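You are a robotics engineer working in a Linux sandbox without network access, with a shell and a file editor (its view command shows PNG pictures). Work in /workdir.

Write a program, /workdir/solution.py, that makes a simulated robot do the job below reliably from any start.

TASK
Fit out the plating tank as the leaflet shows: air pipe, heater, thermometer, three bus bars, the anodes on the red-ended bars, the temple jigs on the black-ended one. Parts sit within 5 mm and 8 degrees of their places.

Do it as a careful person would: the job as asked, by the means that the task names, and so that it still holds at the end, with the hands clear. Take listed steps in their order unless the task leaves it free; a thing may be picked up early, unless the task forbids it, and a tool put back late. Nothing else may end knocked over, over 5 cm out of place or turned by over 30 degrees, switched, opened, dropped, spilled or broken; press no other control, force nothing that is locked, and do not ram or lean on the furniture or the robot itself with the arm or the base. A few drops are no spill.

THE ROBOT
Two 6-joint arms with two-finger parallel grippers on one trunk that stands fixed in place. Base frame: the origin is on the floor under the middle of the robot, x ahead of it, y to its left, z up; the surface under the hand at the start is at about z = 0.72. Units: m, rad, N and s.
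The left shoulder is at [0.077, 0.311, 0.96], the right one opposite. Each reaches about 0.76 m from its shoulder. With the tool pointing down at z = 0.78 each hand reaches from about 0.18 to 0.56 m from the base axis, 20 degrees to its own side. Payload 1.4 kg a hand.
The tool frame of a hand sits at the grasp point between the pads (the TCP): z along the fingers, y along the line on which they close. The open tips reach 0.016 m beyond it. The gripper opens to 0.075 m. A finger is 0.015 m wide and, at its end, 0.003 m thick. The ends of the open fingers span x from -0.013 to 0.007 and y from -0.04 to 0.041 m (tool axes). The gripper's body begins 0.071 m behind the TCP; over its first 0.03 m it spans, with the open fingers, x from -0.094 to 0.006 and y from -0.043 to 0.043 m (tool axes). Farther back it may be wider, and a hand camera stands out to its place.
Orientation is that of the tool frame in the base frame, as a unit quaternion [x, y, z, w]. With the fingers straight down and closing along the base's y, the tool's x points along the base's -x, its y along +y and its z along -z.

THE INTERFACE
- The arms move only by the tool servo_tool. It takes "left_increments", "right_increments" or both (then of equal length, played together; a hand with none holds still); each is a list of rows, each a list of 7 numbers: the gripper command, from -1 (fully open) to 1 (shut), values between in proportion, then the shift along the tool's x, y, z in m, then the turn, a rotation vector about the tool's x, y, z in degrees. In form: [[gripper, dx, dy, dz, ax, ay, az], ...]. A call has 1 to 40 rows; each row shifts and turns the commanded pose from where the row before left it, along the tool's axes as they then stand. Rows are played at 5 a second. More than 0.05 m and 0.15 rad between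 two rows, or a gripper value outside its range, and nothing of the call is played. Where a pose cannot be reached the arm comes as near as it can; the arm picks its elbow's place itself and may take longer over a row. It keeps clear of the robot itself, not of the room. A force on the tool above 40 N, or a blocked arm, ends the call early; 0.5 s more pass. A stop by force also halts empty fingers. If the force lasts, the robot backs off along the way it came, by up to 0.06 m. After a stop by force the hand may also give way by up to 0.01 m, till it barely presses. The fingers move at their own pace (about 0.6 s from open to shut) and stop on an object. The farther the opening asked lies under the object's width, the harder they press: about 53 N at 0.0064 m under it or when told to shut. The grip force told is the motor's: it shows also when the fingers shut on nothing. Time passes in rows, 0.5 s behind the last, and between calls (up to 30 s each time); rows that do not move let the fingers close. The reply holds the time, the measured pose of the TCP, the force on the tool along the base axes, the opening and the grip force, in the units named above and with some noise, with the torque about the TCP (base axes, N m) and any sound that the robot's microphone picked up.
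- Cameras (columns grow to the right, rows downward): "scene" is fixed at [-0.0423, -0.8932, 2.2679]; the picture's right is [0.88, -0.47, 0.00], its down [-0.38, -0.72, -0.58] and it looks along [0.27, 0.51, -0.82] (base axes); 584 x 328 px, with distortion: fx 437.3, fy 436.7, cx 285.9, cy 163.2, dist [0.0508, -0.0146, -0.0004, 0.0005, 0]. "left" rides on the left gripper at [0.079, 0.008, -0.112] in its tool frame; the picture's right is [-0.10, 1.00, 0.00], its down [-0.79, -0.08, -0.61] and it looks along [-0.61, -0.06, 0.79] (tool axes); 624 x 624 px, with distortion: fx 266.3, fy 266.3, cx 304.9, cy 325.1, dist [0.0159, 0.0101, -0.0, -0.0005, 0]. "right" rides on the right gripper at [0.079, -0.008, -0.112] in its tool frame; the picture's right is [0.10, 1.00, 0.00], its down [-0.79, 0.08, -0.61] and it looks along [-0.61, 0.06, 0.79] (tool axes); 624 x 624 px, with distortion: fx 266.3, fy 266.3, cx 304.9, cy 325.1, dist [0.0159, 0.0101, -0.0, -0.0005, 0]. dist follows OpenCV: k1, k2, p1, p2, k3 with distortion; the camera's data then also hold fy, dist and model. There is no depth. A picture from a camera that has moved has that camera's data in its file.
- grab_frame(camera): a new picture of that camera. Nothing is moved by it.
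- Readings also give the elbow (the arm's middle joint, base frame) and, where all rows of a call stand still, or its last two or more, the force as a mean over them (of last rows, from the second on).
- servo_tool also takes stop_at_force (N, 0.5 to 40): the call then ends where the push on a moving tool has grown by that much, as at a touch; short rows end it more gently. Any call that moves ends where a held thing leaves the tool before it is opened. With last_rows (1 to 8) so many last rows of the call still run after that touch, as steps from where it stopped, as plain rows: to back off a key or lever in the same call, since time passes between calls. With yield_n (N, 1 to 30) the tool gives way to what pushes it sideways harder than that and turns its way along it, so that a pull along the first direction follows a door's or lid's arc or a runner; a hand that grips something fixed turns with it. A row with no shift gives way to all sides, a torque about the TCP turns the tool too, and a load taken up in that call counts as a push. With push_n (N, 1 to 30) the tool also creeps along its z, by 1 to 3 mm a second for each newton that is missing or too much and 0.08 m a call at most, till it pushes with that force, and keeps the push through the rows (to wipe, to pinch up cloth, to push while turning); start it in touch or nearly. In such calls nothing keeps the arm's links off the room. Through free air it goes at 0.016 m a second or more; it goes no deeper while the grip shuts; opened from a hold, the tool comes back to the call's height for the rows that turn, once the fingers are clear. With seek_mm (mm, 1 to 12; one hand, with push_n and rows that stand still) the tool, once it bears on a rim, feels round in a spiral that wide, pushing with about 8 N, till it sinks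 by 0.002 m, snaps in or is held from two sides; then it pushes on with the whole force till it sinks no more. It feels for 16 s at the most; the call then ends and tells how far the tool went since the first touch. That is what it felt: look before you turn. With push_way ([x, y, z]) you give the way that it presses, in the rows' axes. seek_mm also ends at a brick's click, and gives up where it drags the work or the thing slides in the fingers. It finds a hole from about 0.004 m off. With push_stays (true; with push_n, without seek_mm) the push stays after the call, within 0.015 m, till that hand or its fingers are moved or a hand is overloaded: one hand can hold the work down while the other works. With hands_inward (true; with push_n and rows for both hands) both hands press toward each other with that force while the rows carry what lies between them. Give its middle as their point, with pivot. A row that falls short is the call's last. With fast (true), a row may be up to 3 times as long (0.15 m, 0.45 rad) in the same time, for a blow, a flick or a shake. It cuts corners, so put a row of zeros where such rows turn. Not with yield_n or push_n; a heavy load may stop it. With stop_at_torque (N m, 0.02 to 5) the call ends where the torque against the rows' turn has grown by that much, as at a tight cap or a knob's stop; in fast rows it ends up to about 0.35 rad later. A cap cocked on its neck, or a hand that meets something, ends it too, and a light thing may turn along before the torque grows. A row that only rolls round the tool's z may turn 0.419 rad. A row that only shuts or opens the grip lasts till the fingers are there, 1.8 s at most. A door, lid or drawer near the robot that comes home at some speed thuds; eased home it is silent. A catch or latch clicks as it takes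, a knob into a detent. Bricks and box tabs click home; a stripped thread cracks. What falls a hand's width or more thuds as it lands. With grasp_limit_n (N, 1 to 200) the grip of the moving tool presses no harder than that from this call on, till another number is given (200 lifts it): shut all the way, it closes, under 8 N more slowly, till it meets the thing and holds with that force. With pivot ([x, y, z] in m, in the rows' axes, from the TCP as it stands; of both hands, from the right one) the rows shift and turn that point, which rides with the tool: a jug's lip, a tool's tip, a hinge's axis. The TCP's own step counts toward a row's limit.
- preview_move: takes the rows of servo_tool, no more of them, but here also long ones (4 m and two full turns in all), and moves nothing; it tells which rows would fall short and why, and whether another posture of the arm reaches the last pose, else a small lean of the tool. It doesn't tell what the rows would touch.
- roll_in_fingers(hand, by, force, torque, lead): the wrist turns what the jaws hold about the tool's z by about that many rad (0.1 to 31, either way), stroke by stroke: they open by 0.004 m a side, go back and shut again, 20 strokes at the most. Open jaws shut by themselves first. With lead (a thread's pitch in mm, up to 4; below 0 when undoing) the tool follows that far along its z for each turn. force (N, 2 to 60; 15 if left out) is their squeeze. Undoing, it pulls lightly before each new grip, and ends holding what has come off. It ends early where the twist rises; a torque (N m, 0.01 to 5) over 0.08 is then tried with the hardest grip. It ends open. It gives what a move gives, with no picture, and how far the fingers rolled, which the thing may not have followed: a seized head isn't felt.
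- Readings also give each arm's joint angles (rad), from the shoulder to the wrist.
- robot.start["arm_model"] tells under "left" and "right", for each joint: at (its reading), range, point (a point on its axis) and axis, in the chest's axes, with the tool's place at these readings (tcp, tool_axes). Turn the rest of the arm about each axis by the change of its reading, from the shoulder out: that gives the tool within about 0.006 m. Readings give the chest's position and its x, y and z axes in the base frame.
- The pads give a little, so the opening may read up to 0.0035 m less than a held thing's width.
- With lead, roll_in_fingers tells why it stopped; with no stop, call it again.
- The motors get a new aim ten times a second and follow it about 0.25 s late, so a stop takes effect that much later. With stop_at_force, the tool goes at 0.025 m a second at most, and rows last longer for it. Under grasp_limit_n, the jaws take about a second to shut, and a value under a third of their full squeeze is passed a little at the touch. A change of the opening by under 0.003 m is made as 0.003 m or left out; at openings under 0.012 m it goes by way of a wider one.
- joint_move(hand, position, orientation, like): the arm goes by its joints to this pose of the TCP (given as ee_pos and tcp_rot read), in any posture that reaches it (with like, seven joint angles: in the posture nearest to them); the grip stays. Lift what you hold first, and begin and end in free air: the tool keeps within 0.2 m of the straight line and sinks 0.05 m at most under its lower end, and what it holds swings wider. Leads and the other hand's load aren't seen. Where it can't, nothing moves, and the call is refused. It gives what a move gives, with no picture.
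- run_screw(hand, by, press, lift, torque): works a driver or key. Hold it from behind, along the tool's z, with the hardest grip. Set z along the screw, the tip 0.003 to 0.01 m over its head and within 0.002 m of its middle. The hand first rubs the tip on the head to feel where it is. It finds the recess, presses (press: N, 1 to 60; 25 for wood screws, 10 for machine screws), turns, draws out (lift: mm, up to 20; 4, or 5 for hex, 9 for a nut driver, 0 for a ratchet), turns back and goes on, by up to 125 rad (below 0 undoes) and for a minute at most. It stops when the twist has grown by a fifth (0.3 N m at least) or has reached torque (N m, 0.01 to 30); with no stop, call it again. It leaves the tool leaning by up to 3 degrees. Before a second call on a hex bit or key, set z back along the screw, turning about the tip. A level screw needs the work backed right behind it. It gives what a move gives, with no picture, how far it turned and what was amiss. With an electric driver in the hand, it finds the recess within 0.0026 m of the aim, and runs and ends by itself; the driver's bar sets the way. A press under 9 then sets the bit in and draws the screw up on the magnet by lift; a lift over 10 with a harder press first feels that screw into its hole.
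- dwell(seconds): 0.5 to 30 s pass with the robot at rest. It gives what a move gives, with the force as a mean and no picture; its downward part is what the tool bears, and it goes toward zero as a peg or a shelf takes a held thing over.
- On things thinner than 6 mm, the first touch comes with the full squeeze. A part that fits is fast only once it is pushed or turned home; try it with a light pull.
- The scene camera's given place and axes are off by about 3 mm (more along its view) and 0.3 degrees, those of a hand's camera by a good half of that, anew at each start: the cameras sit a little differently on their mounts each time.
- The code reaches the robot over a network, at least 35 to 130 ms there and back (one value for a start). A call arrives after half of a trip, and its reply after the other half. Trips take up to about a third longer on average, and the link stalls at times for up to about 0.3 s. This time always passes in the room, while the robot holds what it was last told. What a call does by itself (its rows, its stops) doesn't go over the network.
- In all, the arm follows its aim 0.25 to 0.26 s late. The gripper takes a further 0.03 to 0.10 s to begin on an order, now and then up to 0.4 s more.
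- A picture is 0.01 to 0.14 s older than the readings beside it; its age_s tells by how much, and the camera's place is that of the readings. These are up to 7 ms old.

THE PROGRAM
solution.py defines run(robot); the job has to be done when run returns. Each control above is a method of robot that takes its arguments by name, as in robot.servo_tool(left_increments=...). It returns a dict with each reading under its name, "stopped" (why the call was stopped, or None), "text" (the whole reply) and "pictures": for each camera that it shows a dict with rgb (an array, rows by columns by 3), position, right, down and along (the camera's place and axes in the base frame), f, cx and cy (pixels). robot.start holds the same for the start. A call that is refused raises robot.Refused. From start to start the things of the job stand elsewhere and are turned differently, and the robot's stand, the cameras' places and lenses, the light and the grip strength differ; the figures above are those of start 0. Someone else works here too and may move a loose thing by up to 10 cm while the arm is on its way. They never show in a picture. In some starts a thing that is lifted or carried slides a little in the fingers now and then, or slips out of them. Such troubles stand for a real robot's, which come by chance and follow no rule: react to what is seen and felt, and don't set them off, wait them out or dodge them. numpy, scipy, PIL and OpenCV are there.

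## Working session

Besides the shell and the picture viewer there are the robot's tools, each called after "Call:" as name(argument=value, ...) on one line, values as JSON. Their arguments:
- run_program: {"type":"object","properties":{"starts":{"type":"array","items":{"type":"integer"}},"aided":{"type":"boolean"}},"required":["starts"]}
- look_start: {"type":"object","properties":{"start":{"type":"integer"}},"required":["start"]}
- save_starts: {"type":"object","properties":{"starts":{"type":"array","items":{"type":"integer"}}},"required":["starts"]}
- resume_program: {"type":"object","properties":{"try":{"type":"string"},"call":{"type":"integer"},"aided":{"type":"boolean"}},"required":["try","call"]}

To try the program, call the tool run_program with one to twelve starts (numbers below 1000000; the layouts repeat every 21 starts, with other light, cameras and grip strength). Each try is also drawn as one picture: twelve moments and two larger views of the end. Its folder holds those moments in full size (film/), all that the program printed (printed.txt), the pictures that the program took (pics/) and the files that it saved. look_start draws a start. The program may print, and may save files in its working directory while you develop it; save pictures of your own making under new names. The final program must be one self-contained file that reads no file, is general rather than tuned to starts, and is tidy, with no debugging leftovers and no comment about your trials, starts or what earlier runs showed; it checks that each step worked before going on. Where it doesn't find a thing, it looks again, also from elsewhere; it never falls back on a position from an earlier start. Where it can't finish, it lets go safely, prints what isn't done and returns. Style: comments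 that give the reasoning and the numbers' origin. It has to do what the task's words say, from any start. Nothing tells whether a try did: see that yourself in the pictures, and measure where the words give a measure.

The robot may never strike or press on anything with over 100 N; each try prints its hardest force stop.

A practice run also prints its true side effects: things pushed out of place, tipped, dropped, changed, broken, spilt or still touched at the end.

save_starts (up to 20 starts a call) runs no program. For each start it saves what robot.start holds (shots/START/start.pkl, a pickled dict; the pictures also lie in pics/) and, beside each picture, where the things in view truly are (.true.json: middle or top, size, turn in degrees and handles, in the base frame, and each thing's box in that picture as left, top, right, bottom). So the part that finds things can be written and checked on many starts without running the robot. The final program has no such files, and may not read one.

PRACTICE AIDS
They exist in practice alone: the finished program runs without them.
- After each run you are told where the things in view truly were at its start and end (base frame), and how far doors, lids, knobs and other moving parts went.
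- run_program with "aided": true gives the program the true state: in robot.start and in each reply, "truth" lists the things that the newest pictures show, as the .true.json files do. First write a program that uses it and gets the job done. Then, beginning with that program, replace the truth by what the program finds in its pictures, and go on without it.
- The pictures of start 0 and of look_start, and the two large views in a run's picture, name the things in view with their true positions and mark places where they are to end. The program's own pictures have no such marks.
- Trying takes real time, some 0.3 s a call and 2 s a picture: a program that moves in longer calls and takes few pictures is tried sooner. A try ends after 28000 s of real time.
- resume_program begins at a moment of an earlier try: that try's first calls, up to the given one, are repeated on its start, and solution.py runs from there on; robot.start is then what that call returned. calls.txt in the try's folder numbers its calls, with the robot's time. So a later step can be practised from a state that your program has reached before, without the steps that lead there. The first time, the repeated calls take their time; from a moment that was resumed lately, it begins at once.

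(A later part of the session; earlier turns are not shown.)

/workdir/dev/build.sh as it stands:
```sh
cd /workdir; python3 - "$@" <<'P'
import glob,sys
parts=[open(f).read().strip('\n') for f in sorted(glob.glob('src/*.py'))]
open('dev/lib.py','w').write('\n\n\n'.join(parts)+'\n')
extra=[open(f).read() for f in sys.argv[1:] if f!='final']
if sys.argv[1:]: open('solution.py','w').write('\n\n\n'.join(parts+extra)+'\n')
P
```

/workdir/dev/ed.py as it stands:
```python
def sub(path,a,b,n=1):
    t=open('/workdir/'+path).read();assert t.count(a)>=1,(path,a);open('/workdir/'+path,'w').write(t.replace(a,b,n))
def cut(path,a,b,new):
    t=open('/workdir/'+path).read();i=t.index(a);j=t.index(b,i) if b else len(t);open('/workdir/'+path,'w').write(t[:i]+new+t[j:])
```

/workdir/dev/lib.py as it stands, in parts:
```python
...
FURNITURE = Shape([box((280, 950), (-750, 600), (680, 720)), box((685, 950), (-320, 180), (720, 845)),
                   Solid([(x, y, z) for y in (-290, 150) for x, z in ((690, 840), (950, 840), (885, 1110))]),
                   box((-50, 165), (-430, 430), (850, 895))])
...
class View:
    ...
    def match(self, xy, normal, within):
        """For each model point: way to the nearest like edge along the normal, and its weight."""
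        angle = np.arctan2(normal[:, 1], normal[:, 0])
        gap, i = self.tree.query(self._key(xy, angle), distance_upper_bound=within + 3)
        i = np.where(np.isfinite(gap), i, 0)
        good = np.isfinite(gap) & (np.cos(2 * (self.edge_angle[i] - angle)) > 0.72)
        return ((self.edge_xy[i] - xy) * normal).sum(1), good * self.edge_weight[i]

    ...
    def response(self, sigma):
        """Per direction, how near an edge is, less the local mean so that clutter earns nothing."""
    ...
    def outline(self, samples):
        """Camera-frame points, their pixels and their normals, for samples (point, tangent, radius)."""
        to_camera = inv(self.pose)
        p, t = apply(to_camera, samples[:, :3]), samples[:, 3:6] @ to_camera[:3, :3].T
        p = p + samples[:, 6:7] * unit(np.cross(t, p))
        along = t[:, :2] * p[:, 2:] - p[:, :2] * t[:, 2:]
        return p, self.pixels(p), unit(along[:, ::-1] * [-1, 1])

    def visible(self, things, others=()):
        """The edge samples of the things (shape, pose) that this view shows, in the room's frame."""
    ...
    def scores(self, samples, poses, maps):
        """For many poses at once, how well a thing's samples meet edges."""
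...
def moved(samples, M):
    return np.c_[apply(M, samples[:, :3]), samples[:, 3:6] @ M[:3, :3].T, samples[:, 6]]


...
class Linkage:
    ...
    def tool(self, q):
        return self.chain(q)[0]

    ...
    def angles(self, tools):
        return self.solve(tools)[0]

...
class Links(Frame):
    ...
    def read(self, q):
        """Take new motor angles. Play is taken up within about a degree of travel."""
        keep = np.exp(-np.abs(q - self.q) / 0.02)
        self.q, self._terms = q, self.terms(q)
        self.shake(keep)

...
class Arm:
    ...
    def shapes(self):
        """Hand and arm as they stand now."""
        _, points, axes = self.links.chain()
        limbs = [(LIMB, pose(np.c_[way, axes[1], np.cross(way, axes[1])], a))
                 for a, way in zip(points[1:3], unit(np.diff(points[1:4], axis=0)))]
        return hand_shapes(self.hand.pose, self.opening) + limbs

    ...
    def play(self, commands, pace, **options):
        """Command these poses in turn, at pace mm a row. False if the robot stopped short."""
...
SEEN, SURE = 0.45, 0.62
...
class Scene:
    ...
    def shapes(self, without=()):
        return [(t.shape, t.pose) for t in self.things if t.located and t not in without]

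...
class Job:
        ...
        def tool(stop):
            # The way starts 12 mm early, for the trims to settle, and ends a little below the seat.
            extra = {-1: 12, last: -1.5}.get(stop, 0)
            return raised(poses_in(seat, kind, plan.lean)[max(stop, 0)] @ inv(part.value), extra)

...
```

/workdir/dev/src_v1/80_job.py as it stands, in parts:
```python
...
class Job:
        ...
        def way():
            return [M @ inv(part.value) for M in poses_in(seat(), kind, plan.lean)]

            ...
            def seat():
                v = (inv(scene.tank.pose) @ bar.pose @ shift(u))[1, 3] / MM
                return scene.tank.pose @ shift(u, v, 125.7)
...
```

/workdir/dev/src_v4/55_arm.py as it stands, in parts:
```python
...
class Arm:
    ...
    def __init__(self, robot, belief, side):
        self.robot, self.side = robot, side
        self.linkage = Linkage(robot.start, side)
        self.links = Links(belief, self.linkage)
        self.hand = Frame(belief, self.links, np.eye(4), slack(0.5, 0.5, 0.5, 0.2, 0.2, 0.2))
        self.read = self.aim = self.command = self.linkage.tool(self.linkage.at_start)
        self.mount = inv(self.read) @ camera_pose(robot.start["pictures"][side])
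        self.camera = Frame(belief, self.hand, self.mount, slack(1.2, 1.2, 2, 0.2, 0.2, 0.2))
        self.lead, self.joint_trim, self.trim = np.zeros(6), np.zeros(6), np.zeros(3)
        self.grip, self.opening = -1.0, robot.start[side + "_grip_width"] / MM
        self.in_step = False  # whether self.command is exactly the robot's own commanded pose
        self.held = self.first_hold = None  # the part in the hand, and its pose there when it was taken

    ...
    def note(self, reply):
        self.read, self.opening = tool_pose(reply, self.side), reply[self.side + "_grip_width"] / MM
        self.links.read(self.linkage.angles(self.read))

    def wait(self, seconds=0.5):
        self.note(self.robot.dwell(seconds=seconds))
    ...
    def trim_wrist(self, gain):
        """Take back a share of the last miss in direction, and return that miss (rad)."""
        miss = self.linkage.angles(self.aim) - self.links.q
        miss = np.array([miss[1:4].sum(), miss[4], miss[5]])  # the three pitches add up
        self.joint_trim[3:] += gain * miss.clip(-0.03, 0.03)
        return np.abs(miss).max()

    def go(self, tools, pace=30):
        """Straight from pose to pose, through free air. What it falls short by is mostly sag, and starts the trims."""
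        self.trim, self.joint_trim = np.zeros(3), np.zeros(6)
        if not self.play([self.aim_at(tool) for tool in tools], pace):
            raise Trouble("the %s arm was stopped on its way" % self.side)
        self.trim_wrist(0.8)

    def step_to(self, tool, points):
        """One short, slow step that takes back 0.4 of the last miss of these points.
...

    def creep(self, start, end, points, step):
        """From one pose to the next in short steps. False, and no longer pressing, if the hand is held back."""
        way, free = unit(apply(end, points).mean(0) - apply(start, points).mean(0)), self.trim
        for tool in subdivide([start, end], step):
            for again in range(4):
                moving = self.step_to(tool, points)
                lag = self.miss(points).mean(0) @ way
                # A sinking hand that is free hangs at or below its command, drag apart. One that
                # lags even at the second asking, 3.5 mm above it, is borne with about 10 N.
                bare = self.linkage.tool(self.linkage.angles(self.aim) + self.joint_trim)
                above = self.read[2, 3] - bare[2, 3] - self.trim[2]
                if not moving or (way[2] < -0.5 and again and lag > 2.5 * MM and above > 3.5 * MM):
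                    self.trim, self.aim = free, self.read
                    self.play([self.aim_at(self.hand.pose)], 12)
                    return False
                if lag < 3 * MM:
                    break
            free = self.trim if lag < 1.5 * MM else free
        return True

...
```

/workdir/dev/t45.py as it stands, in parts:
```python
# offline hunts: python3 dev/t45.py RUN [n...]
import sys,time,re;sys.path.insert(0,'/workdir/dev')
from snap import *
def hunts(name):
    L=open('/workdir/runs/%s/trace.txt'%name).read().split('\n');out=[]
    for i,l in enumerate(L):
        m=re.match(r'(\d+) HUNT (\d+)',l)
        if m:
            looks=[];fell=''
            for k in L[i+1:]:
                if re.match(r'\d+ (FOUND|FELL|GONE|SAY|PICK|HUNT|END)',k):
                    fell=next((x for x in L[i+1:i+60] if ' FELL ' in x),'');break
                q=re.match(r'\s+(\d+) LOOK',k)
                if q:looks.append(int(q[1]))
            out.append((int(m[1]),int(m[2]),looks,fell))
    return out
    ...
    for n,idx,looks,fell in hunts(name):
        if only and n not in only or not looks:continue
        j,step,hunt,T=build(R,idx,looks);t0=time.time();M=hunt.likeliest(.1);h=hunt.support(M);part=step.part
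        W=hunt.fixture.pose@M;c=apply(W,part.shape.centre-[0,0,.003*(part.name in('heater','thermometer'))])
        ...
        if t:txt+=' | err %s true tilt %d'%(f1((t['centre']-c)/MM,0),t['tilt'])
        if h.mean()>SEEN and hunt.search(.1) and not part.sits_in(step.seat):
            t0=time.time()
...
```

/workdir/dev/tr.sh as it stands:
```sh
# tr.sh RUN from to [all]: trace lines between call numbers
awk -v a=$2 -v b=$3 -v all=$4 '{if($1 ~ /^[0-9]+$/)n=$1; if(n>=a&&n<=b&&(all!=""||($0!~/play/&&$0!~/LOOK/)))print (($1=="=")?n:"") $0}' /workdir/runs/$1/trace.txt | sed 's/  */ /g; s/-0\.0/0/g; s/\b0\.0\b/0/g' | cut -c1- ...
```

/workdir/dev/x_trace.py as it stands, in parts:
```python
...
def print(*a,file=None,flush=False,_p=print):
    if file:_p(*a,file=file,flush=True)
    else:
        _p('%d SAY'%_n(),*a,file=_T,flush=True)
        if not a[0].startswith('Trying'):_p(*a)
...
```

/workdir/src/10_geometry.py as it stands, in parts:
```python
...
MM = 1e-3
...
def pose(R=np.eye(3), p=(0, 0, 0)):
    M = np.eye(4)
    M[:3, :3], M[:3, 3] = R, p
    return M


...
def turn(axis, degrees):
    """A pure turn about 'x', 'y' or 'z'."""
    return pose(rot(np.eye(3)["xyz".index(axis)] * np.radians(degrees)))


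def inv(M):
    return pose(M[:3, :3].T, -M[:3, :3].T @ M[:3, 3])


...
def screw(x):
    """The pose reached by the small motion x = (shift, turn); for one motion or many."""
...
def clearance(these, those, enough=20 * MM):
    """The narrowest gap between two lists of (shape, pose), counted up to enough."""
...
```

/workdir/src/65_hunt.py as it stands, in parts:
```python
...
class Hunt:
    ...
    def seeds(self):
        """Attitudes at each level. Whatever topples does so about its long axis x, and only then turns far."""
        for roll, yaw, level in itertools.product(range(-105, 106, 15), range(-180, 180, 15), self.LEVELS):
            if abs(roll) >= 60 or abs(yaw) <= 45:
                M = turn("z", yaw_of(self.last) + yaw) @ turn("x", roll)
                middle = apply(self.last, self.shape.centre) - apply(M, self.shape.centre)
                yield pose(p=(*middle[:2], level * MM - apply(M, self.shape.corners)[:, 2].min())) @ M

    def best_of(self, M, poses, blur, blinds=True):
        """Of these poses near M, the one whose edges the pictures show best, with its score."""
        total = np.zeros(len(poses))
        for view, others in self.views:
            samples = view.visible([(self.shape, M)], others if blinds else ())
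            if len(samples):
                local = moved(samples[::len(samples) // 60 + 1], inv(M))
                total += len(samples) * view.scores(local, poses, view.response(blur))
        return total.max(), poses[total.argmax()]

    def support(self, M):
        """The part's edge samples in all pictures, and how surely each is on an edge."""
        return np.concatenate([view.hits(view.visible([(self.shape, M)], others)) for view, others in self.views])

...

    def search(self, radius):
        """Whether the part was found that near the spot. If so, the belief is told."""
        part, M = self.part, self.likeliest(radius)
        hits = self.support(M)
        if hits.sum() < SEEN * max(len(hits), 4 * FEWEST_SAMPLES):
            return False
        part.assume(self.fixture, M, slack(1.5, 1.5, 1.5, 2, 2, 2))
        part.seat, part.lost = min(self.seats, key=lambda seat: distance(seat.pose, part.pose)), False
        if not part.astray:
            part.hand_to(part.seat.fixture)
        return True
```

```bash
cd /workdir; cat > /tmp/m.py <<'E'
import glob,re,numpy as np
P=re.compile(r'\s+(\d+) (\w) play(\d+) at \[(.*?)\] miss \[(.*?)\] \[.*?\] trim \[(.*?)\] F \[(.*?)\]')
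free=[]
for f in sorted(glob.glob('runs/0[12]*/trace.txt')):
    if f<'runs/019':continue
    L=open(f).read().split('\n');prev=None;fr=[]
    for i,l in enumerate(L):
        m=P.match(l)
        if m:
            z=float(m[4].split()[2]);F=float(m[7].split()[2])
            if prev is not None and m[3]=='1' and -14<z-prev<-2:fr.append(F)
            prev=z
        if ('held up' in l or "fingers' way" in l) and not ('025' in f and i>1500 and 'jig' not in L[i-6]+L[i-7]):
            pl=[P.match(k) for k in L[max(0,i-40):i] if P.match(k)]
            # the trigger is the last step before the relax: find largest miss z among last 14
            k=max(range(len(pl))[-14:],key=lambda k:float(pl[k][5].split()[2])-float(pl[k][6].split()[2]))
            print(f[5:16],l[:60].replace('SAY Trying again: ',''),'|',' ; '.join('%s z%s m%s t%s F%s'%(p[1],p[4].split()[2],p[5].split()[2],p[6].split()[2],p[7].split()[2]) for p in pl[max(0,k-1):k+1]))
    free+=fr
    if fr:print('   ',f[5:16],'free Fz pct',np.percentile(fr,[5,50,95,99]))
E
python3 /tmp/m.py | cut -c1-190 | awk '/free/{if(n++%4==0)print;next}{print}'
```

```text
    019_start1/ free Fz pct [-2.  2.  4.  4.]
019_start3/ 347 the bus bar is held up on its way in. | 336 z844 m3.2 t2.4 F7 ; 337 z843 m2.8 t1.2 F7
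019_start3/ 389 the bus bar is held up on its way in. | 378 z843 m3.4 t3.8 F8 ; 379 z843 m3.0 t2.6 F8
019_start7/ 515 the bus bar is held up on its way in. | 508 z859 m0.8 t2.3 F-4 ; 509 z863 m1.2 t2.0 F-4
019_start7/ 555 the bus bar is held up on its way in. | 549 z853 m0.1 t3.5 F-4 ; 550 z862 m2.6 t3.5 F-2
019_start7/ 600 the bus bar is held up on its way in. | 588 z848 m3.3 t0.4 F11 ; 589 z848 m3.3 t-0.8 F9
    019_start7/ free Fz pct [-2.  2.  4.  4.]
    020_start14 free Fz pct [2. 3. 4. 4.]
020_start6/ 384 SAY skip anode something is in the fingers' way | 382 z863 m4.0 t-0.7 F6 ; 383 z862 m3.1 t-1.9 F5
    021_start27 free Fz pct [-2.  2.  4.  4.]
021_start34 358 the bus bar is held up on its way in. | 347 z853 m4.1 t-2.3 F13 ; 348 z853 m4.0 t-3.5 F13
021_start34 403 the bus bar is held up on its way in. | 391 z855 m4.0 t-0.5 F14 ; 392 z855 m3.7 t-1.7 F16
021_start34 448 the bus bar is held up on its way in. | 436 z855 m4.5 t0.3 F11 ; 437 z854 m4.2 t-0.9 F12
021_start34 496 the bus bar is held up on its way in. | 482 z853 m4.2 t-1.2 F11 ; 483 z853 m4.0 t-2.4 F11
021_start34 626 the bus bar is held up on its way in. | 616 z858 m4.7 t-2.1 F12 ; 617 z858 m4.3 t-3.3 F12
021_start34 672 the bus bar is held up on its way in. | 660 z853 m3.9 t-0.4 F12 ; 661 z853 m3.8 t-1.6 F14
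021_start34 721 the bus bar is held up on its way in. | 705 z852 m3.7 t-0.2 F8 ; 706 z852 m3.2 t-1.4 F10
021_start34 768 the bus bar is held up on its way in. | 755 z851 m3.5 t-0.9 F11 ; 756 z850 m3.2 t-2.1 F12
021_start34 899 the bus bar is held up on its way in. | 889 z859 m3.1 t-0.9 F13 ; 890 z859 m3.0 t-2.1 F14
021_start34 946 the bus bar is held up on its way in. | 932 z858 m3.9 t1.4 F10 ; 933 z858 m3.7 t0.2 F10
    021_start36 free Fz pct [-2.  2.  3.  4.]
021_start41 347 the bus bar is held up on its way in. | 339 z861 m2.5 t6.6 F1 ; 342 z869 m6.2 t5.8 F-3
    021_start41 free Fz pct [-2.  2.  4.  4.]
022_start22 1150 the anode is held up on its way in. | 1140 z911 m0.1 t1.2 F-5 ; 1141 z920 m1.8 t1.2 F-3
    022_start29 free Fz pct [-1.  2.  4.  4.]
    022_start45 free Fz pct [-2.  2.  3.  4.]
023_start23 1501 the jig is held up on its way in. | 1492 z936 m0.6 t0.1 F-4 ; 1493 z945 m2.2 t-0.1 F-3
023_start46 1432 the jig is held up on its way in. | 1428 z974 m1.0 t4.6 F-4 ; 1429 z985 m3.2 t4.3 F-3
023_start46 1501 the jig is held up on its way in. | 1499 z986 m0.7 t2.9 F-4 ; 1500 z993 m3.2 t2.6 F-2
023_start49 754 the anode is held up on its way in. | 748 z969 m7.9 t1.2 F4 ; 749 z968 m7.9 t-0.0 F5
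023_start49 954 the anode is held up on its way in. | 946 z959 m8.8 t-3.6 F1 ; 947 z959 m8.7 t-4.8 F5
023_start49 977 the anode is held up on its way in. | 969 z959 m8.8 t-2.7 F-0 ; 970 z959 m8.5 t-3.9 F5
023_start49 999 the anode is held up on its way in. | 992 z960 m9.2 t-2.2 F2 ; 993 z959 m8.9 t-3.4 F5
023_start49 1018 the anode is held up on its way in. | 1011 z964 m4.2 t-0.8 F4 ; 1012 z964 m3.8 t-2.0 F4
023_start49 1040 the anode is held up on its way in. | 1033 z961 m10.8 t-1.6 F6 ; 1034 z961 m10.7 t-2.8 F-1
023_start49 1061 the anode is held up on its way in. | 1054 z965 m4.2 t-1.6 F4 ; 1055 z964 m4.0 t-2.8 F5
023_start49 1269 the anode is held up on its way in. | 1254 z899 m6.1 t-0.5 F7 ; 1255 z899 m6.0 t-1.7 F7
023_start49 1311 the anode is held up on its way in. | 1295 z899 m6.1 t-2.5 F6 ; 1296 z899 m6.1 t-3.7 F7
023_start49 1351 the anode is held up on its way in. | 1337 z899 m6.3 t-2.0 F7 ; 1338 z899 m6.2 t-3.2 F6
023_start49 1393 the anode is held up on its way in. | 1377 z899 m6.2 t-2.3 F7 ; 1378 z899 m6.1 t-3.5 F6
023_start49 1435 the anode is held up on its way in. | 1420 z899 m5.9 t-2.2 F7 ; 1421 z899 m5.8 t-3.4 F7
023_start49 1477 the anode is held up on its way in. | 1461 z899 m6.3 t-2.2 F5 ; 1462 z899 m6.1 t-3.4 F8
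023_start49 1517 the anode is held up on its way in. | 1503 z899 m6.2 t-1.2 F5 ; 1504 z899 m6.0 t-2.4 F6
023_start49 1560 the anode is held up on its way in. | 1550 z914 m0.9 t2.5 F-3 ; 1551 z924 m2.0 t2.2 F-4
023_start49 1603 the anode is held up on its way in. | 1595 z925 m2.0 t2.5 F-5 ; 1596 z932 m1.3 t1.7 F-5
023_start49 1644 the anode is held up on its way in. | 1629 z899 m5.9 t-1.8 F5 ; 1630 z899 m5.9 t-3.0 F6
023_start49 2089 the jig is held up on its way in. | 2078 z939 m3.4 t-1.2 F7 ; 2079 z939 m3.2 t-2.4 F6
023_start55 1585 the jig is held up on its way in. | 1583 z990 m-0.0 t-0.5 F-4 ; 1584 z999 m3.4 t-0.5 F1
023_start55 1651 the jig is held up on its way in. | 1646 z978 m-0.1 t1.3 F-5 ; 1647 z985 m1.6 t1.3 F-3
023_start55 1717 the jig is held up on its way in. | 1709 z956 m-0.1 t-0.1 F-5 ; 1710 z966 m2.8 t-0.1 F-4
023_start55 1782 the jig is held up on its way in. | 1781 z999 m-0.5 t1.8 F-3 ; 1782 z1007 m1.6 t2.0 F-5
023_start55 1846 the jig is held up on its way in. | 1843 z985 m0.6 t0.3 F-4 ; 1844 z993 m1.7 t0.1 F-3
023_start55 1914 the jig is held up on its way in. | 1912 z993 m0.2 t2.5 F-5 ; 1913 z1001 m2.3 t2.5 F-4
023_start55 1979 the jig is held up on its way in. | 1977 z995 m0.2 t1.5 F-5 ; 1978 z1001 m1.0 t1.4 F-4
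023_start55 2044 the jig is held up on its way in. | 2043 z1001 m1.2 t0.9 F-4 ; 2044 z1008 m2.2 t0.5 F-3
023_start55 2106 the jig is held up on its way in. | 2104 z990 m-0.1 t1.1 F-5 ; 2105 z1000 m4.2 t1.1 F-1
023_start55 2172 the jig is held up on its way in. | 2160 z930 m1.0 t0.4 F-5 ; 2161 z937 m2.1 t-0.0 F-0
    023_start55 free Fz pct [-1.  2.  4.  4.]
    024_start76 free Fz pct [0. 2. 4. 4.]
025_start44 1231 the anode is held up on its way in. | 1218 z879 m0.7 t-1.5 F-5 ; 1219 z886 m0.7 t-1.7 F-5
025_start44 1285 something is in the fingers' way. | 1271 z904 m1.2 t-3.2 F-3 ; 1274 z914 m3.9 t-3.8 F0
025_start44 1371 something is in the fingers' way. | 1369 z890 m3.9 t-1.2 F3 ; 1370 z890 m3.3 t-2.4 F2
025_start44 1392 something is in the fingers' way. | 1390 z862 m3.4 t-5.1 F8 ; 1391 z861 m2.7 t-6.3 F12
025_start44 1408 something is in the fingers' way. | 1390 z862 m3.4 t-5.1 F8 ; 1391 z861 m2.7 t-6.3 F12
025_start44 1428 something is in the fingers' way. | 1426 z862 m3.8 t-4.6 F10 ; 1427 z862 m3.5 t-5.8 F12
025_start44 1451 something is in the fingers' way. | 1449 z861 m3.2 t-5.7 F9 ; 1450 z861 m2.4 t-6.9 F11
025_start44 1467 something is in the fingers' way. | 1449 z861 m3.2 t-5.7 F9 ; 1450 z861 m2.4 t-6.9 F11
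025_start44 1481 something is in the fingers' way. | 1470 z919 m2.4 t-3.5 F-4 ; 1471 z927 m2.8 t-4.5 F-1
025_start44 1495 something is in the fingers' way. | 1479 z889 m3.4 t-1.1 F2 ; 1480 z890 m3.9 t-2.3 F1
025_start44 1645 something is in the fingers' way. | 1643 z902 m4.1 t-1.2 F2 ; 1644 z902 m3.6 t-2.4 F3
025_start44 1657 something is in the fingers' way. | 1645 z904 m2.2 t0.0 F-4 ; 1646 z918 m5.7 t-0.9 F-4
025_start44 1785 something is in the fingers' way. | 1774 z975 m3.1 t0.0 F1 ; 1777 z948 m9.5 t0.0 F-2
025_start44 1796 something is in the fingers' way. | 1785 z913 m5.5 t0.0 F-2 ; 1786 z931 m9.4 t-1.2 F-4
025_start44 1808 something is in the fingers' way. | 1786 z931 m9.4 t-1.2 F-4 ; 1787 z937 m7.4 t-2.4 F-4
025_start44 1820 something is in the fingers' way. | 1811 z938 m7.0 t-3.6 F-3 ; 1812 z950 m10.9 t0.0 F-2
025_start44 1831 something is in the fingers' way. | 1820 z916 m9.3 t0.0 F-2 ; 1821 z936 m11.9 t-1.2 F-4
025_start44 1842 something is in the fingers' way. | 1820 z916 m9.3 t0.0 F-2 ; 1821 z936 m11.9 t-1.2 F-4
025_start44 1853 something is in the fingers' way. | 1844 z939 m8.2 t-2.4 F-4 ; 1845 z951 m11.9 t0.0 F-2
025_start44 1864 something is in the fingers' way. | 1844 z939 m8.2 t-2.4 F-4 ; 1845 z951 m11.9 t0.0 F-2
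025_start44 1875 something is in the fingers' way. | 1866 z940 m9.2 t-2.4 F-3 ; 1867 z951 m12.0 t0.0 F-1
025_start44 1886 something is in the fingers' way. | 1875 z915 m6.6 t0.0 F-4 ; 1876 z934 m11.5 t-1.2 F-2
025_start44 1897 something is in the fingers' way. | 1875 z915 m6.6 t0.0 F-4 ; 1876 z934 m11.5 t-1.2 F-2
025_start44 1908 something is in the fingers' way. | 1895 z909 m8.8 t-1.2 F3 ; 1896 z909 m8.4 t-2.4 F3
025_start47 59 the air pipe is held up on its way in. | 55 z991 m2.8 t0.3 F2 ; 56 z991 m2.6 t-0.9 F1
025_start47 69 the air pipe is held up on its way in. | 65 z992 m3.4 t0.9 F-3 ; 66 z993 m3.9 t-0.3 F2
025_start47 1270 the anode is held up on its way in. | 1262 z916 m-2.1 t9.8 F-3 ; 1263 z928 m2.4 t10.0 F-4
025_start48 1232 the anode is held up on its way in. | 1225 z925 m0.9 t1.6 F-7 ; 1226 z936 m4.7 t1.2 F-4
025_start48 1279 the anode is held up on its way in. | 1263 z898 m4.6 t-4.6 F4 ; 1264 z898 m4.5 t-5.8 F2
025_start48 1363 the anode is held up on its way in. | 1347 z899 m6.5 t-3.6 F7 ; 1348 z898 m6.2 t-4.8 F7
025_start48 1404 the anode is held up on its way in. | 1389 z898 m6.9 t0.1 F6 ; 1390 z898 m6.8 t-1.1 F7
025_start48 1444 the anode is held up on its way in. | 1429 z899 m4.7 t-0.3 F5 ; 1430 z899 m4.8 t-1.5 F4
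025_start48 1484 the anode is held up on its way in. | 1469 z899 m5.1 t-0.1 F5 ; 1470 z899 m5.0 t-1.3 F5
025_start48 1524 the anode is held up on its way in. | 1508 z899 m5.3 t-2.8 F5 ; 1509 z899 m5.0 t-4.0 F4
025_start50 1134 the anode is held up on its way in. | 1118 z897 m2.7 t-2.1 F2 ; 1119 z897 m2.6 t-3.1 F2
025_start50 1205 the anode is held up on its way in. | 1190 z914 m5.6 t-2.6 F3 ; 1191 z914 m5.4 t-3.8 F4
025_start50 1243 the anode is held up on its way in. | 1228 z915 m2.1 t-2.4 F2 ; 1229 z915 m2.1 t-3.3 F2
025_start50 1282 the anode is held up on its way in. | 1267 z915 m2.0 t-4.1 F3 ; 1268 z915 m2.0 t-5.0 F2
025_start50 1325 the anode is held up on its way in. | 1310 z914 m4.9 t-3.8 F3 ; 1311 z914 m4.8 t-5.0 F4
025_start50 1368 the anode is held up on its way in. | 1352 z914 m4.8 t-4.2 F4 ; 1353 z914 m4.6 t-5.4 F4
025_start50 1405 the anode is held up on its way in. | 1390 z915 m2.1 t-2.4 F3 ; 1391 z915 m2.0 t-3.3 F1
025_start50 1448 the anode is held up on its way in. | 1432 z914 m5.0 t-4.2 F5 ; 1433 z914 m4.8 t-5.4 F4
    025_start50 free Fz pct [-1.  2.  4.  4.]
```

```bash
cd /workdir; cat > /tmp/e.py <<'E'
import sys;sys.path.insert(0,'/workdir/dev')
from ed import *
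cut('src/55_arm.py','                # A sinking hand that is free','                    self.trim, self.aim = free','''                if not moving or (way[2] < -0.5 and again and lag > 2.5 * MM and self.is_borne()):
''')
sub('src/55_arm.py','''    def creep(self, start''','''    def is_borne(self):
        """Whether something holds the sinking hand up.

        Friction alone reads as up to 4 N. A hard touch gives 9 N at 4 mm above the command;
        one at the far end of a long part is softer, and shows only in the height."""
        above = self.read[2, 3] - self.linkage.tool(self.linkage.angles(self.aim) + self.joint_trim)[2, 3] - self.trim[2]
        return above > (3.5 * MM if self.force[2] > 5 else 6.5 * MM + self.rides_high)

    def creep(self, start''')
sub('src/55_arm.py','''        self.links.read(self.linkage.angles(self.read))

    def wait''','''        self.force = reply[self.side + "_wrist_force"]
        self.links.read(self.linkage.angles(self.read))

    def wait''')
sub('src/55_arm.py','''        self.trim_wrist(0.8)
''','''        self.trim_wrist(0.8)
        self.rides_high = max(0.0, self.read[2, 3] - self.aim[2, 3])
''')
sub('src/55_arm.py','''        self.in_step = False  #''','''        self.force, self.rides_high = np.zeros(3), 0.0  # the latter: how far above its aim the free hand came to rest
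        self.in_step = False  #''')
E
python3 /tmp/e.py; bash dev/build.sh; export OMP_NUM_THREADS=1; python3 dev/t45.py 025_start50 2230
```

```text
025_start50 2230 jig views 6: sup 0.55/2797 24s at [-19 74 162] tilt 60 | err [-99 42 -54] true tilt 2 | NO PLAN 0s
```

View /workdir/v/a.png

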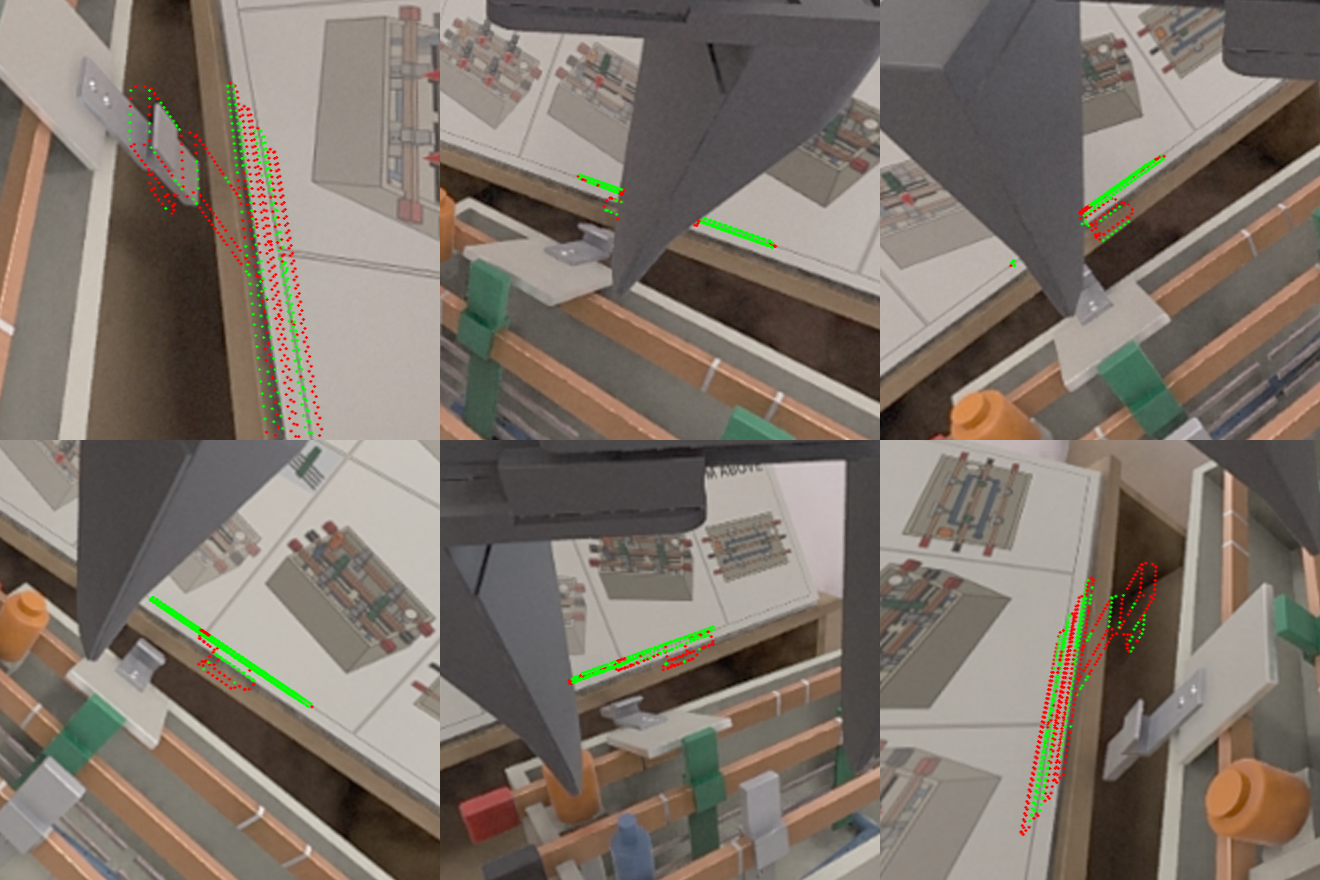

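```bash
cd /workdir; cat > /tmp/e.py <<'E'
import sys;sys.path.insert(0,'/workdir/dev')
from ed import *
cut('src/65_hunt.py','    def best_of','    def search','''    def shown(self, M, blinds=True):
        """For each picture, the part's edge samples in it. Edges that fall together count once."""
        for view, others in self.views:
            samples = view.visible([(self.shape, M)], others if blinds else ())
            cells = np.round(view.outline(samples)[1] / 2.5) @ [1, 1000]
            yield view, samples[np.sort(np.unique(cells, return_index=True)[1])]

    def best_of(self, M, poses, blur, blinds=True):
        """Of these poses near M, the one whose edges the pictures show best, with its score."""
        total = np.zeros(len(poses))
        for view, samples in self.shown(M, blinds):
            if len(samples):
                local = moved(samples[::len(samples) // 60 + 1], inv(M))
                total += len(samples) * view.scores(local, poses, view.response(blur))
        return total.max(), poses[total.argmax()]

    def hits(self, M):
        return np.concatenate([view.hits(samples) for view, samples in self.shown(M)])

    def likeliest(self, radius):
        """The best pose: from a coarse grid first, then from ever finer random tries round the best ones."""
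        line = np.arange(-radius, radius, 7 * MM)
        shifts = np.array([pose(p=(x, y, 0)) for x in line for y in line if np.hypot(x, y) < radius])
        seated = [inv(self.fixture.pose) @ seat.pose @ turn("x", self.part.kind.hang) for seat in self.seats]
        best = [self.best_of(M, shifts @ M, 4, False) for M in self.seeds()]
        middle, things = pose(p=self.shape.centre), self.local(self.scene.shapes() + [(FURNITURE, np.eye(4))])
        best += [(np.inf, self.best_of(M, shifts @ M, 3)[1]) for M in seated]
        for keep, size in ((80, 4), (40, 3), (20, 2), (12, 2), (8, 1.3), (5, 0.8), (5, 0.5)):
            spread = size * MM * np.r_[1, 1, 1, np.ones(3) / self.shape.size]
            tries = middle @ screw(spread * self.random.normal(size=(800, 6))) @ inv(middle)
            resting = (M for _, M in sorted(best, key=lambda b: -b[0])  # on something, and not in it
                       if abs(clearance([(self.shape, M)], things)) < (3 + 2 * size) * MM)
            best = [self.best_of(M, M @ tries, max(size, 1)) for M in [*itertools.islice(resting, keep), *seated]]
        return max((M for _, M in best), key=lambda M: (self.hits(M) - 0.4).sum())

''')
sub('src/65_hunt.py','hits = self.support(M)','hits = self.hits(M)')
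sub('dev/t45.py','h=hunt.support(M)','h=hunt.hits(M)')
sub('dev/t45.py',"fell=next((x for x in L[i+1:i+60] if ' FELL ' in x),'');break","fell=next((x for x in L[L.index(k,i):][:2] if ' FELL ' in x),'');break")
sub('dev/t45.py',"if only and n not in only or not looks:continue","if only and n not in only or not looks or not(only or fell):continue")
sub('dev/t45.py',"        if h.mean()>SEEN and hunt.search(.1)","        hunt.likeliest=lambda r:M\n        if h.mean()>SEEN and hunt.search(.1)")
E
python3 /tmp/e.py; bash dev/build.sh; export OMP_NUM_THREADS=1; (timeout 570 python3 dev/t45.py 025_start44,025_start47 > /tmp/a.txt 2>&1 &  timeout 570 python3 dev/t45.py 025_start48,025_start50 > /tmp/b.txt 2>&1; wait); cat /tmp/a.txt /tmp/b.txt
```

```text
025_start44 550 anode views 6: sup 0.77/891 13s at [50 11 24] tilt 90 | err [0 -0 1] true tilt 90 | NO PLAN 1s
025_start44 859 anode views 6: sup 0.56/707 14s at [-52 -47 126] tilt 5 | err [0 1 0] true tilt 5 | PLAN r az 90 tilt 49 off [0 0 0] c 3.3 0s
025_start44 928 anode views 6: sup 0.64/590 14s at [-51 66 101] tilt 17 | err [-0 -0 0] true tilt 17 | NO PLAN 2s
025_start44 1340 anode views 6: sup 0.62/707 15s at [51 -16 99] tilt 24 | err [0 0 -0] true tilt 24 | PLAN astray r az 90 tilt 60 off [-0 -12 1] c 10.6 2s
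025_start44 1742 jig views 6: sup 0.48/1566 25s at [47 27 97] tilt 30 | err [-0 1 -1] true tilt 29 | NO PLAN 2s
025_start47 586 anode views 6: sup 0.54/788 14s at [-51 -35 135] tilt 23 | err [-0 -0 -0] true tilt 23 | PLAN astray r az 90 tilt 70 off [0 0 0] c 5.9 via 2s
025_start47 648 anode views 6: sup 0.61/1102 15s at [-151 -70 117] tilt 90 | err [1 0 -1] true tilt 91 | NO PLAN 0s
025_start47 940 anode views 6: sup 0.63/1121 17s at [-151 -69 116] tilt 91 | err [0 0 -0] true tilt 91 | NO PLAN 0s
025_start47 1386 jig views 6: sup 0.49/1805 23s at [48 1 126] tilt 3 | err [0 1 -0] true tilt 3 | PLAN astray r az 90 tilt 30 off [0 0 0] c 1.4 1s
025_start47 1495 jig views 6: sup 0.49/1705 23s at [48 1 125] tilt 1 | err [-0 -0 1] true tilt 1 | PLAN astray r az 90 tilt 30 off [0 0 0] c 2.0 1s
025_start47 1683 jig views 6: sup 0.41/1159 25s at [-3 35 100] tilt 16 | err [-0 0 0] true tilt 16
025_start48 629 anode views 6: sup 0.61/667 14s at [-50 -22 93] tilt 34 | err [1 0 -0] true tilt 34 | NO PLAN 2s
025_start48 905 anode views 6: sup 0.62/715 14s at [-51 -22 93] tilt 34 | err [1 0 -1] true tilt 34 | NO PLAN 2s
025_start48 1810 anode views 6: sup 0.58/578 15s at [-50 65 101] tilt 20 | err [-1 -2 -0] true tilt 20 | NO PLAN 2s
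025_start48 2122 jig views 6: sup 0.50/1911 27s at [50 1 126] tilt 3 | err [0 1 -0] true tilt 3 | PLAN astray r az 90 tilt 40 off [0 0 0] c 2.0 1s
025_start48 2218 jig views 6: sup 0.49/1865 24s at [48 0 126] tilt 3 | err [-0 1 0] true tilt 3 | PLAN astray r az 90 tilt 40 off [0 0 0] c 2.0 1s
025_start48 2412 jig views 6: sup 0.45/1716 25s at [-52 2 129] tilt 10 | err [1 1 -1] true tilt 10 | PLAN astray r az 90 tilt 60 off [0 0 0] c 4.5 1s
025_start50 594 anode views 6: sup 0.55/716 16s at [-51 -48 126] tilt 5 | err [0 -0 -0] true tilt 5 | PLAN r az 90 tilt 40 off [0 0 0] c 2.3 0s
025_start50 659 anode views 6: sup 0.38/1014 14s at [80 135 140] tilt 96 | err [-174 71 -127] true tilt 81
025_start50 762 anode views 6: sup 0.60/832 12s at [-42 -34 118] tilt 5 | err [-0 0 0] true tilt 5 | PLAN l az 90 tilt 43 off [0 0 0] c 2.8 via 0s
025_start50 834 anode views 6: sup 0.62/708 14s at [-49 -17 98] tilt 26 | err [0 1 -0] true tilt 25 | PLAN astray r az 90 tilt 70 off [-0 -12 -1] c 14.5 2s
025_start50 1620 anode views 6: sup 0.60/908 14s at [-50 101 118] tilt 113 | err [1 -0 1] true tilt 113 | NO PLAN 0s
025_start50 1925 jig views 6: sup 0.54/1820 25s at [48 -0 126] tilt 2 | err [1 0 0] true tilt 1 | PLAN astray r az 90 tilt 30 off [0 0 0] c 2.0 1s
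025_start50 2019 jig views 6: sup 0.51/1890 26s at [42 1 127] tilt 3 | err [2 -0 -1] true tilt 3 | PLAN astray r az 90 tilt 40 off [0 0 0] c 2.1 1s
025_start50 2230 jig views 6: sup 0.47/1661 24s at [-50 -0 126] tilt 3 | err [0 -0 -0] true tilt 2 | PLAN astray r az 90 tilt 50 off [0 0 0] c 3.5 1s
```

```bash
cd /workdir; bash dev/tr.sh 025_start50 853 935 all | cut -c1-200
```

```text
 853 LOOK r tank 0.78 anode 0.82 jig s 0.75 bar r 0.86
853 FOUND anode [1.6 31.8 -27.2][-26.1 0 1.4]
854 FELL anode n831 row 0/5 to[0 4 115] -> [1 17 -26] yaw 0 tilt 25 z 0.787 found err [1 1 -1] tilt 26
854 PICK anode right az 90 tilt 70 lean 0
 855 r play17 at [536 -31 937] miss [-3.5 0.4 -2.9] [-0.5 0.1 0.2] trim [0 0 0] F [-0 -1 2] w 33.5 
 857 LOOK r tank 0.81 anode 0.82
857 = anode 0.90 grip[2.1 -37.2 78.1][-0.7 -0.9 0.4] true[0.3 0.5 -0.6] tilt 25
 858 r play1 at [530 -33 882] miss [-7.2 -3.5 -6.0] [-1.2 0.8 0.5] trim [0 0 0] F [-0 -0 3] w 33.5 
 860 LOOK r tank 0.75 anode 0.74
860 = anode 0.89 grip[1.8 -17.7 30.6][1.0 -0.6 -0.2] true[0.3 0.6 -0.3] tilt 25
 861 r play1 at [538 -27 884] miss [1.1 2.5 0.5] [0.4 -1.1 0] trim [1.2 0.5 1.2] F [-6 -5 0] w 33.5 
 862 r play1 at [539 -27 878] miss [0.9 1.9 -1.3] [0.4 -0.7 0.1] trim [0.7 -0.5 1.0] F [-5 -2 1] w 33.5 
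 863 r play1 at [537 -28 875] miss [-0.6 1.1 0.5] [0.4 -0.5 0] trim [0.3 -1.2 1.5] F [-1 0 2] w 33.5 
 864 r play1 at [538 -28 870] miss [0.5 1.4 0.2] [0.4 -0.5 0.2] trim [0.5 -1.7 1.2] F [-0 0 4] w 33.5 
 865 r play1 at [538 -29 865] miss [-0.3 0 0.1] [0.4 -0.5 0] trim [0.3 -2.3 1.1] F [-0 0 3] w 33.5 
 866 r play1 at [538 -30 860] miss [0.3 -0.4 -0.6] [0.4 -0.4 0.1] trim [0.4 -2.3 1.1] F [-1 -0 3] w 33.5 
 867 r play1 at [538 -29 856] miss [0.2 0 0.6] [0.4 -0.5 0] trim [0.3 -2.2 1.3] F [-2 -1 2] w 33.5 
 868 r play1 at [539 -29 851] miss [0.8 0.1 0.4] [0.4 -0.5 0] trim [0.2 -2.2 1.1] F [1 1 4] w 33.5 
 870 LOOK r tank 0.63 anode 0.66
870 = anode 0.00 grip[-2.3 -0.1 1.0][0.5 0.5 0.4] true[0.3 0.6 -0.3] tilt 25
 871 r play1 at [538 -31 848] miss [-1.1 0 -1.9] [0.5 -0.3 0.1] trim [-0.3 -2.2 0.9] F [1 1 3] w 33.5 
 872 r play1 at [538 -31 848] miss [-0.8 0 -1.9] [0.6 -0.4 0.2] trim [0.1 -2.2 1.6] F [-3 -1 1] w 33.5 
 873 r play1 at [539 -30 850] miss [0.2 0.9 0] [0.6 -0.6 0.1] trim [0.4 -2.3 2.4] F [-6 -4 0] w 33.5 
 874 r play1 at [537 -32 847] miss [-2.0 -1.1 -2.8] [0.4 -0.2 0.1] trim [0.3 -2.6 2.3] F [4 3 -1] w 33.5 
 875 r play1 at [539 -32 849] miss [-0.4 -0.6 -1.1] [0.5 -0.4 0.1] trim [1.1 -2.2 3.5] F [-2 -1 -2] w 33.5 
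 876 r play2 at [538 -31 849] miss [-0.6 -0.4 -1.1] [0.5 -0.4 0.1] trim [1.1 -2.2 3.5] F [0 1 0] w 17.5 
 878 LOOK r tank 0.66 anode 0.66
878 = anode 0.00 grip[-0.2 0.4 -1.9][0.3 0.5 0.3] true[0.7 0.3 -0.3] tilt 26
 879 r play1 at [534 -32 850] miss [-1.7 -1.3 -1.4] [-0.1 0.3 0.2] trim [1.3 -2.2 3.9] F [7 5 -2] w 17.5 
 880 r play1 at [532 -31 850] miss [-1.9 0.1 -2.9] [-0.1 0.4 0.3] trim [2.1 -1.6 4.4] F [6 3 -3] w 17.5 
 881 r play1 at [529 -33 851] miss [-3.0 -2.6 -3.3] [-0.9 0.9 0.1] trim [2.9 -1.6 5.6] F [5 2 -4] w 17.5 
 882 r play1 at [527 -33 854] miss [-2.0 -2.8 -2.0] [-1.3 1.1 -0.2] trim [4.1 -0.4 6.8] F [0 -1 -6] w 17.5 
 883 r play1 at [526 -32 856] miss [-1.0 -2.1 -1.9] [-1.3 1.0 -0.2] trim [5.1 0.8 7.6] F [2 -0 -7] w 17.5 
 884 r play1 at [532 -31 867] miss [2.2 -0.9 3.3] [-1.0 0.5 -0.4] trim [5.7 1.9 8.4] F [-1 0 -6] w 17.5 
 885 r play1 at [533 -30 870] miss [0.6 0.4 1.5] [-0.9 0.6 -0.2] trim [5.0 2.5 7.2] F [-1 -1 -5] w 17.5 
 886 r play1 at [536 -29 877] miss [1.0 2.0 2.7] [-0.8 0.3 -0.3] trim [4.9 2.6 6.6] F [-2 0 -3] w 17.5 
 887 r play1 at [538 -30 881] miss [0.6 1.2 1.5] [-0.7 0.6 -0.1] trim [4.5 1.9 5.5] F [-3 -3 -3] w 17.5 
 888 r play1 at [540 -31 885] miss [-0.2 1.1 0.5] [-0.6 0.6 -0.1] trim [4.4 1.6 4.9] F [-4 -2 -4] w 17.5 
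 889 r play1 at [544 -31 890] miss [0.6 1.0 0.5] [-0.7 0.4 0.1] trim [4.6 1.3 4.7] F [-8 -5 -2] w 17.5 
 890 r play1 at [546 -32 895] miss [0.4 0.2 -0.6] [-0.7 0.3 0.1] trim [4.5 1.0 4.6] F [-7 -4 -3] w 17.5 
 891 r play1 at [549 -33 902] miss [0.1 0.1 0.8] [-0.7 0.3 0.1] trim [4.4 1.1 4.8] F [-8 -6 -3] w 17.5 
 892 r play1 at [551 -33 906] miss [0 0.2 0.1] [-0.6 0.3 0] trim [4.4 1.2 4.5] F [-9 -6 -2] w 17.5 
 893 r play1 at [554 -34 911] miss [-0.2 -0.1 -0.5] [-0.7 0.4 0.1] trim [4.5 1.3 4.5] F [-9 -6 -3] w 17.5 
 894 r play1 at [557 -34 917] miss [0.3 -0.2 0.3] [-0.7 0.4 0.1] trim [4.7 1.5 4.7] F [-9 -5 -3] w 17.5 
 895 r play1 at [559 -34 921] miss [-0.4 0.9 -0.7] [-0.7 0.4 0] trim [4.6 1.7 4.6] F [-9 -6 -3] w 17.5 
 896 r play1 at [562 -34 927] miss [-0.3 1.0 -0.2] [-0.7 0.4 0] trim [4.8 1.5 4.9] F [-9 -6 -2] w 17.5 
 897 r play1 at [565 -35 934] miss [0.4 0.6 0.8] [-0.7 0.4 0] trim [5.1 1.3 4.9] F [-10 -6 -2] w 17.5 
 898 r play1 at [567 -35 938] miss [0 0.9 -0.2] [-0.6 0.5 0] trim [5.0 1.2 4.6] F [-9 -6 -4] w 17.5 
 899 r play1 at [570 -34 944] miss [0.1 1.6 0.3] [-0.5 0.5 0.1] trim [5.1 1.0 4.7] F [-10 -6 -4] w 17.5 
 900 r play1 at [572 -36 950] miss [-0.3 0.5 0.8] [-0.5 0.5 0.1] trim [5.2 0.5 4.6] F [-11 -6 -5] w 17.5 
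 901 r play1 at [576 -36 954] miss [0.6 1.2 0.1] [-0.5 0.5 0.1] trim [5.4 0.4 4.3] F [-10 -7 -4] w 17.5 
 902 r play1 at [579 -36 959] miss [0.9 1.0 -0.3] [-0.5 0.5 0.1] trim [5.3 0.1 4.3] F [-10 -6 -4] w 17.5 
 903 r play1 at [581 -37 965] miss [0.6 0.6 0] [-0.5 0.6 0.1] trim [5.0 -0.2 4.4] F [-10 -5 -5] w 17.5 
 905 LOOK r tank 0.80 anode 0.92
905 = anode 0.83 grip[-0.1 0.3 -1.8][0.1 0.2 0.7] true[0.2 0.5 0.1] tilt 26
905 PUT anode tank u -51 v 49 lean 0
 906 r play22 at [592 -40 987] miss [-6.4 0.8 -12.9] [-1.8 1.9 0.6] trim [0 0 0] F [8 5 -2] w 17.5 
 908 LOOK r tank 0.54
908 = anode 0.80 seat[3.1 -5.5 110.5][-15.8 -2.3 -0.1] sd[0.4 0.8 0.4] grip[-0.1 5.4 -0.8][14.8 0.1 0.8] true[0.9 0.8 0] tilt 15
908 SAY Trying again: the anode has slid in the fingers.
908 PUT anode tank u -51 v -49 lean 0
 909 r play23 at [494 -27 988] miss [-4.6 -1.3 -10.2] [-2.4 1.4 0.2] trim [0 0 0] F [-3 -3 1] w 17.5 
 911 LOOK r tank 0.43
911 = anode 0.77 seat[2.1 -1.5 113.0][-1.4 -2.6 0.4] sd[0.4 0.7 0.3] grip[0 5.1 -0.9][15.2 0.1 0.6] true[0.4 0.1 -0.8] tilt 3
911 SAY Trying again: the tank is not where it was.
911 FIND tank
 913 r play54 at [373 -245 1054] miss [0 2.7 -0.1] [-0.5 -0.8 0.1] trim [0 0 0] F [0 1 -4] w 17.5 
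 915 LOOK r anode 0.65 jig s 0.80 bar r 0.73
915 PUT anode tank u -51 v -49 lean 0
 917 r play55 at [496 -27 986] miss [-3.2 -0.5 -10.8] [-2.3 1.4 0.2] trim [0 0 0] F [-0 -1 1] w 17.5 
 919 LOOK r tank 0.44
919 = anode 0.74 seat[2.1 1.2 112.4][-0.9 -2.2 0.1] sd[0.5 0.8 0.3] grip[0.1 5.0 -1.0][15.1 0.1 0.5] true[0.8 -1.2 0] tilt 2
919 SAY Trying again: the tank is not where it was.
919 FIND tank
 921 r play54 at [374 -246 1053] miss [1.5 1.9 -0.7] [-0.4 -0.8 0] trim [0 0 0] F [1 0 -5] w 17.5 
 923 LOOK r anode 0.64 jig s 0.77 bar r 0.74
923 PUT anode tank u -51 v -49 lean 0
 925 r play55 at [495 -26 987] miss [-4.2 0.2 -9.9] [-2.4 1.1 0.4] trim [0 0 0] F [0 -0 2] w 17.5 
 927 LOOK r tank 0.47
927 = anode 0.74 seat[1.1 -0.5 112.5][-0.6 -2.2 0.2] sd[0.5 0.8 0.3] grip[0.1 5.0 -1.0][15.1 0.1 0.5] true[1.3 -0.8 -0.1] tilt 2
 928 r play1 at [496 -25 988] miss [-2.6 0.9 -5.7] [-1.5 0.3 0.3] trim [1.2 0.2 1.2] F [-1 -2 1] w 17.5 
 929 r play1 at [497 -25 986] miss [-1.7 0.9 -4.1] [-1.1 0.1 0.1] trim [2.3 0.1 2.4] F [-2 -1 2] w 17.5 
 930 r play1 at [498 -25 984] miss [-1.5 1.0 -3.6] [-1.3 0.2 0.1] trim [3.0 -0.1 3.6] F [-3 -4 0] w 17.5 
 931 r play1 at [498 -25 983] miss [-0.5 0.9 -1.3] [-1.2 0.1 -0.1] trim [3.6 -0.3 4.8] F [-2 -2 1] w 17.5 
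 933 LOOK r tank 0.39
933 = anode 0.73 seat[-1.8 2.2 107.9][-0.1 -1.2 0.2] sd[0.4 0.7 0.3] grip[0.1 5.0 -1.0][15.1 0.1 0.5] true[0.9 -0.7 -0.5] tilt 2
933 SAY Trying again: the tank is not where it was.
933 FIND tank
 935 r play56 at [373 -246 1053] miss [0.5 3.6 -0.3] [-0.5 -0.8 0.1] trim [0 0 0] F [2 1 -3] w 17.5 
```

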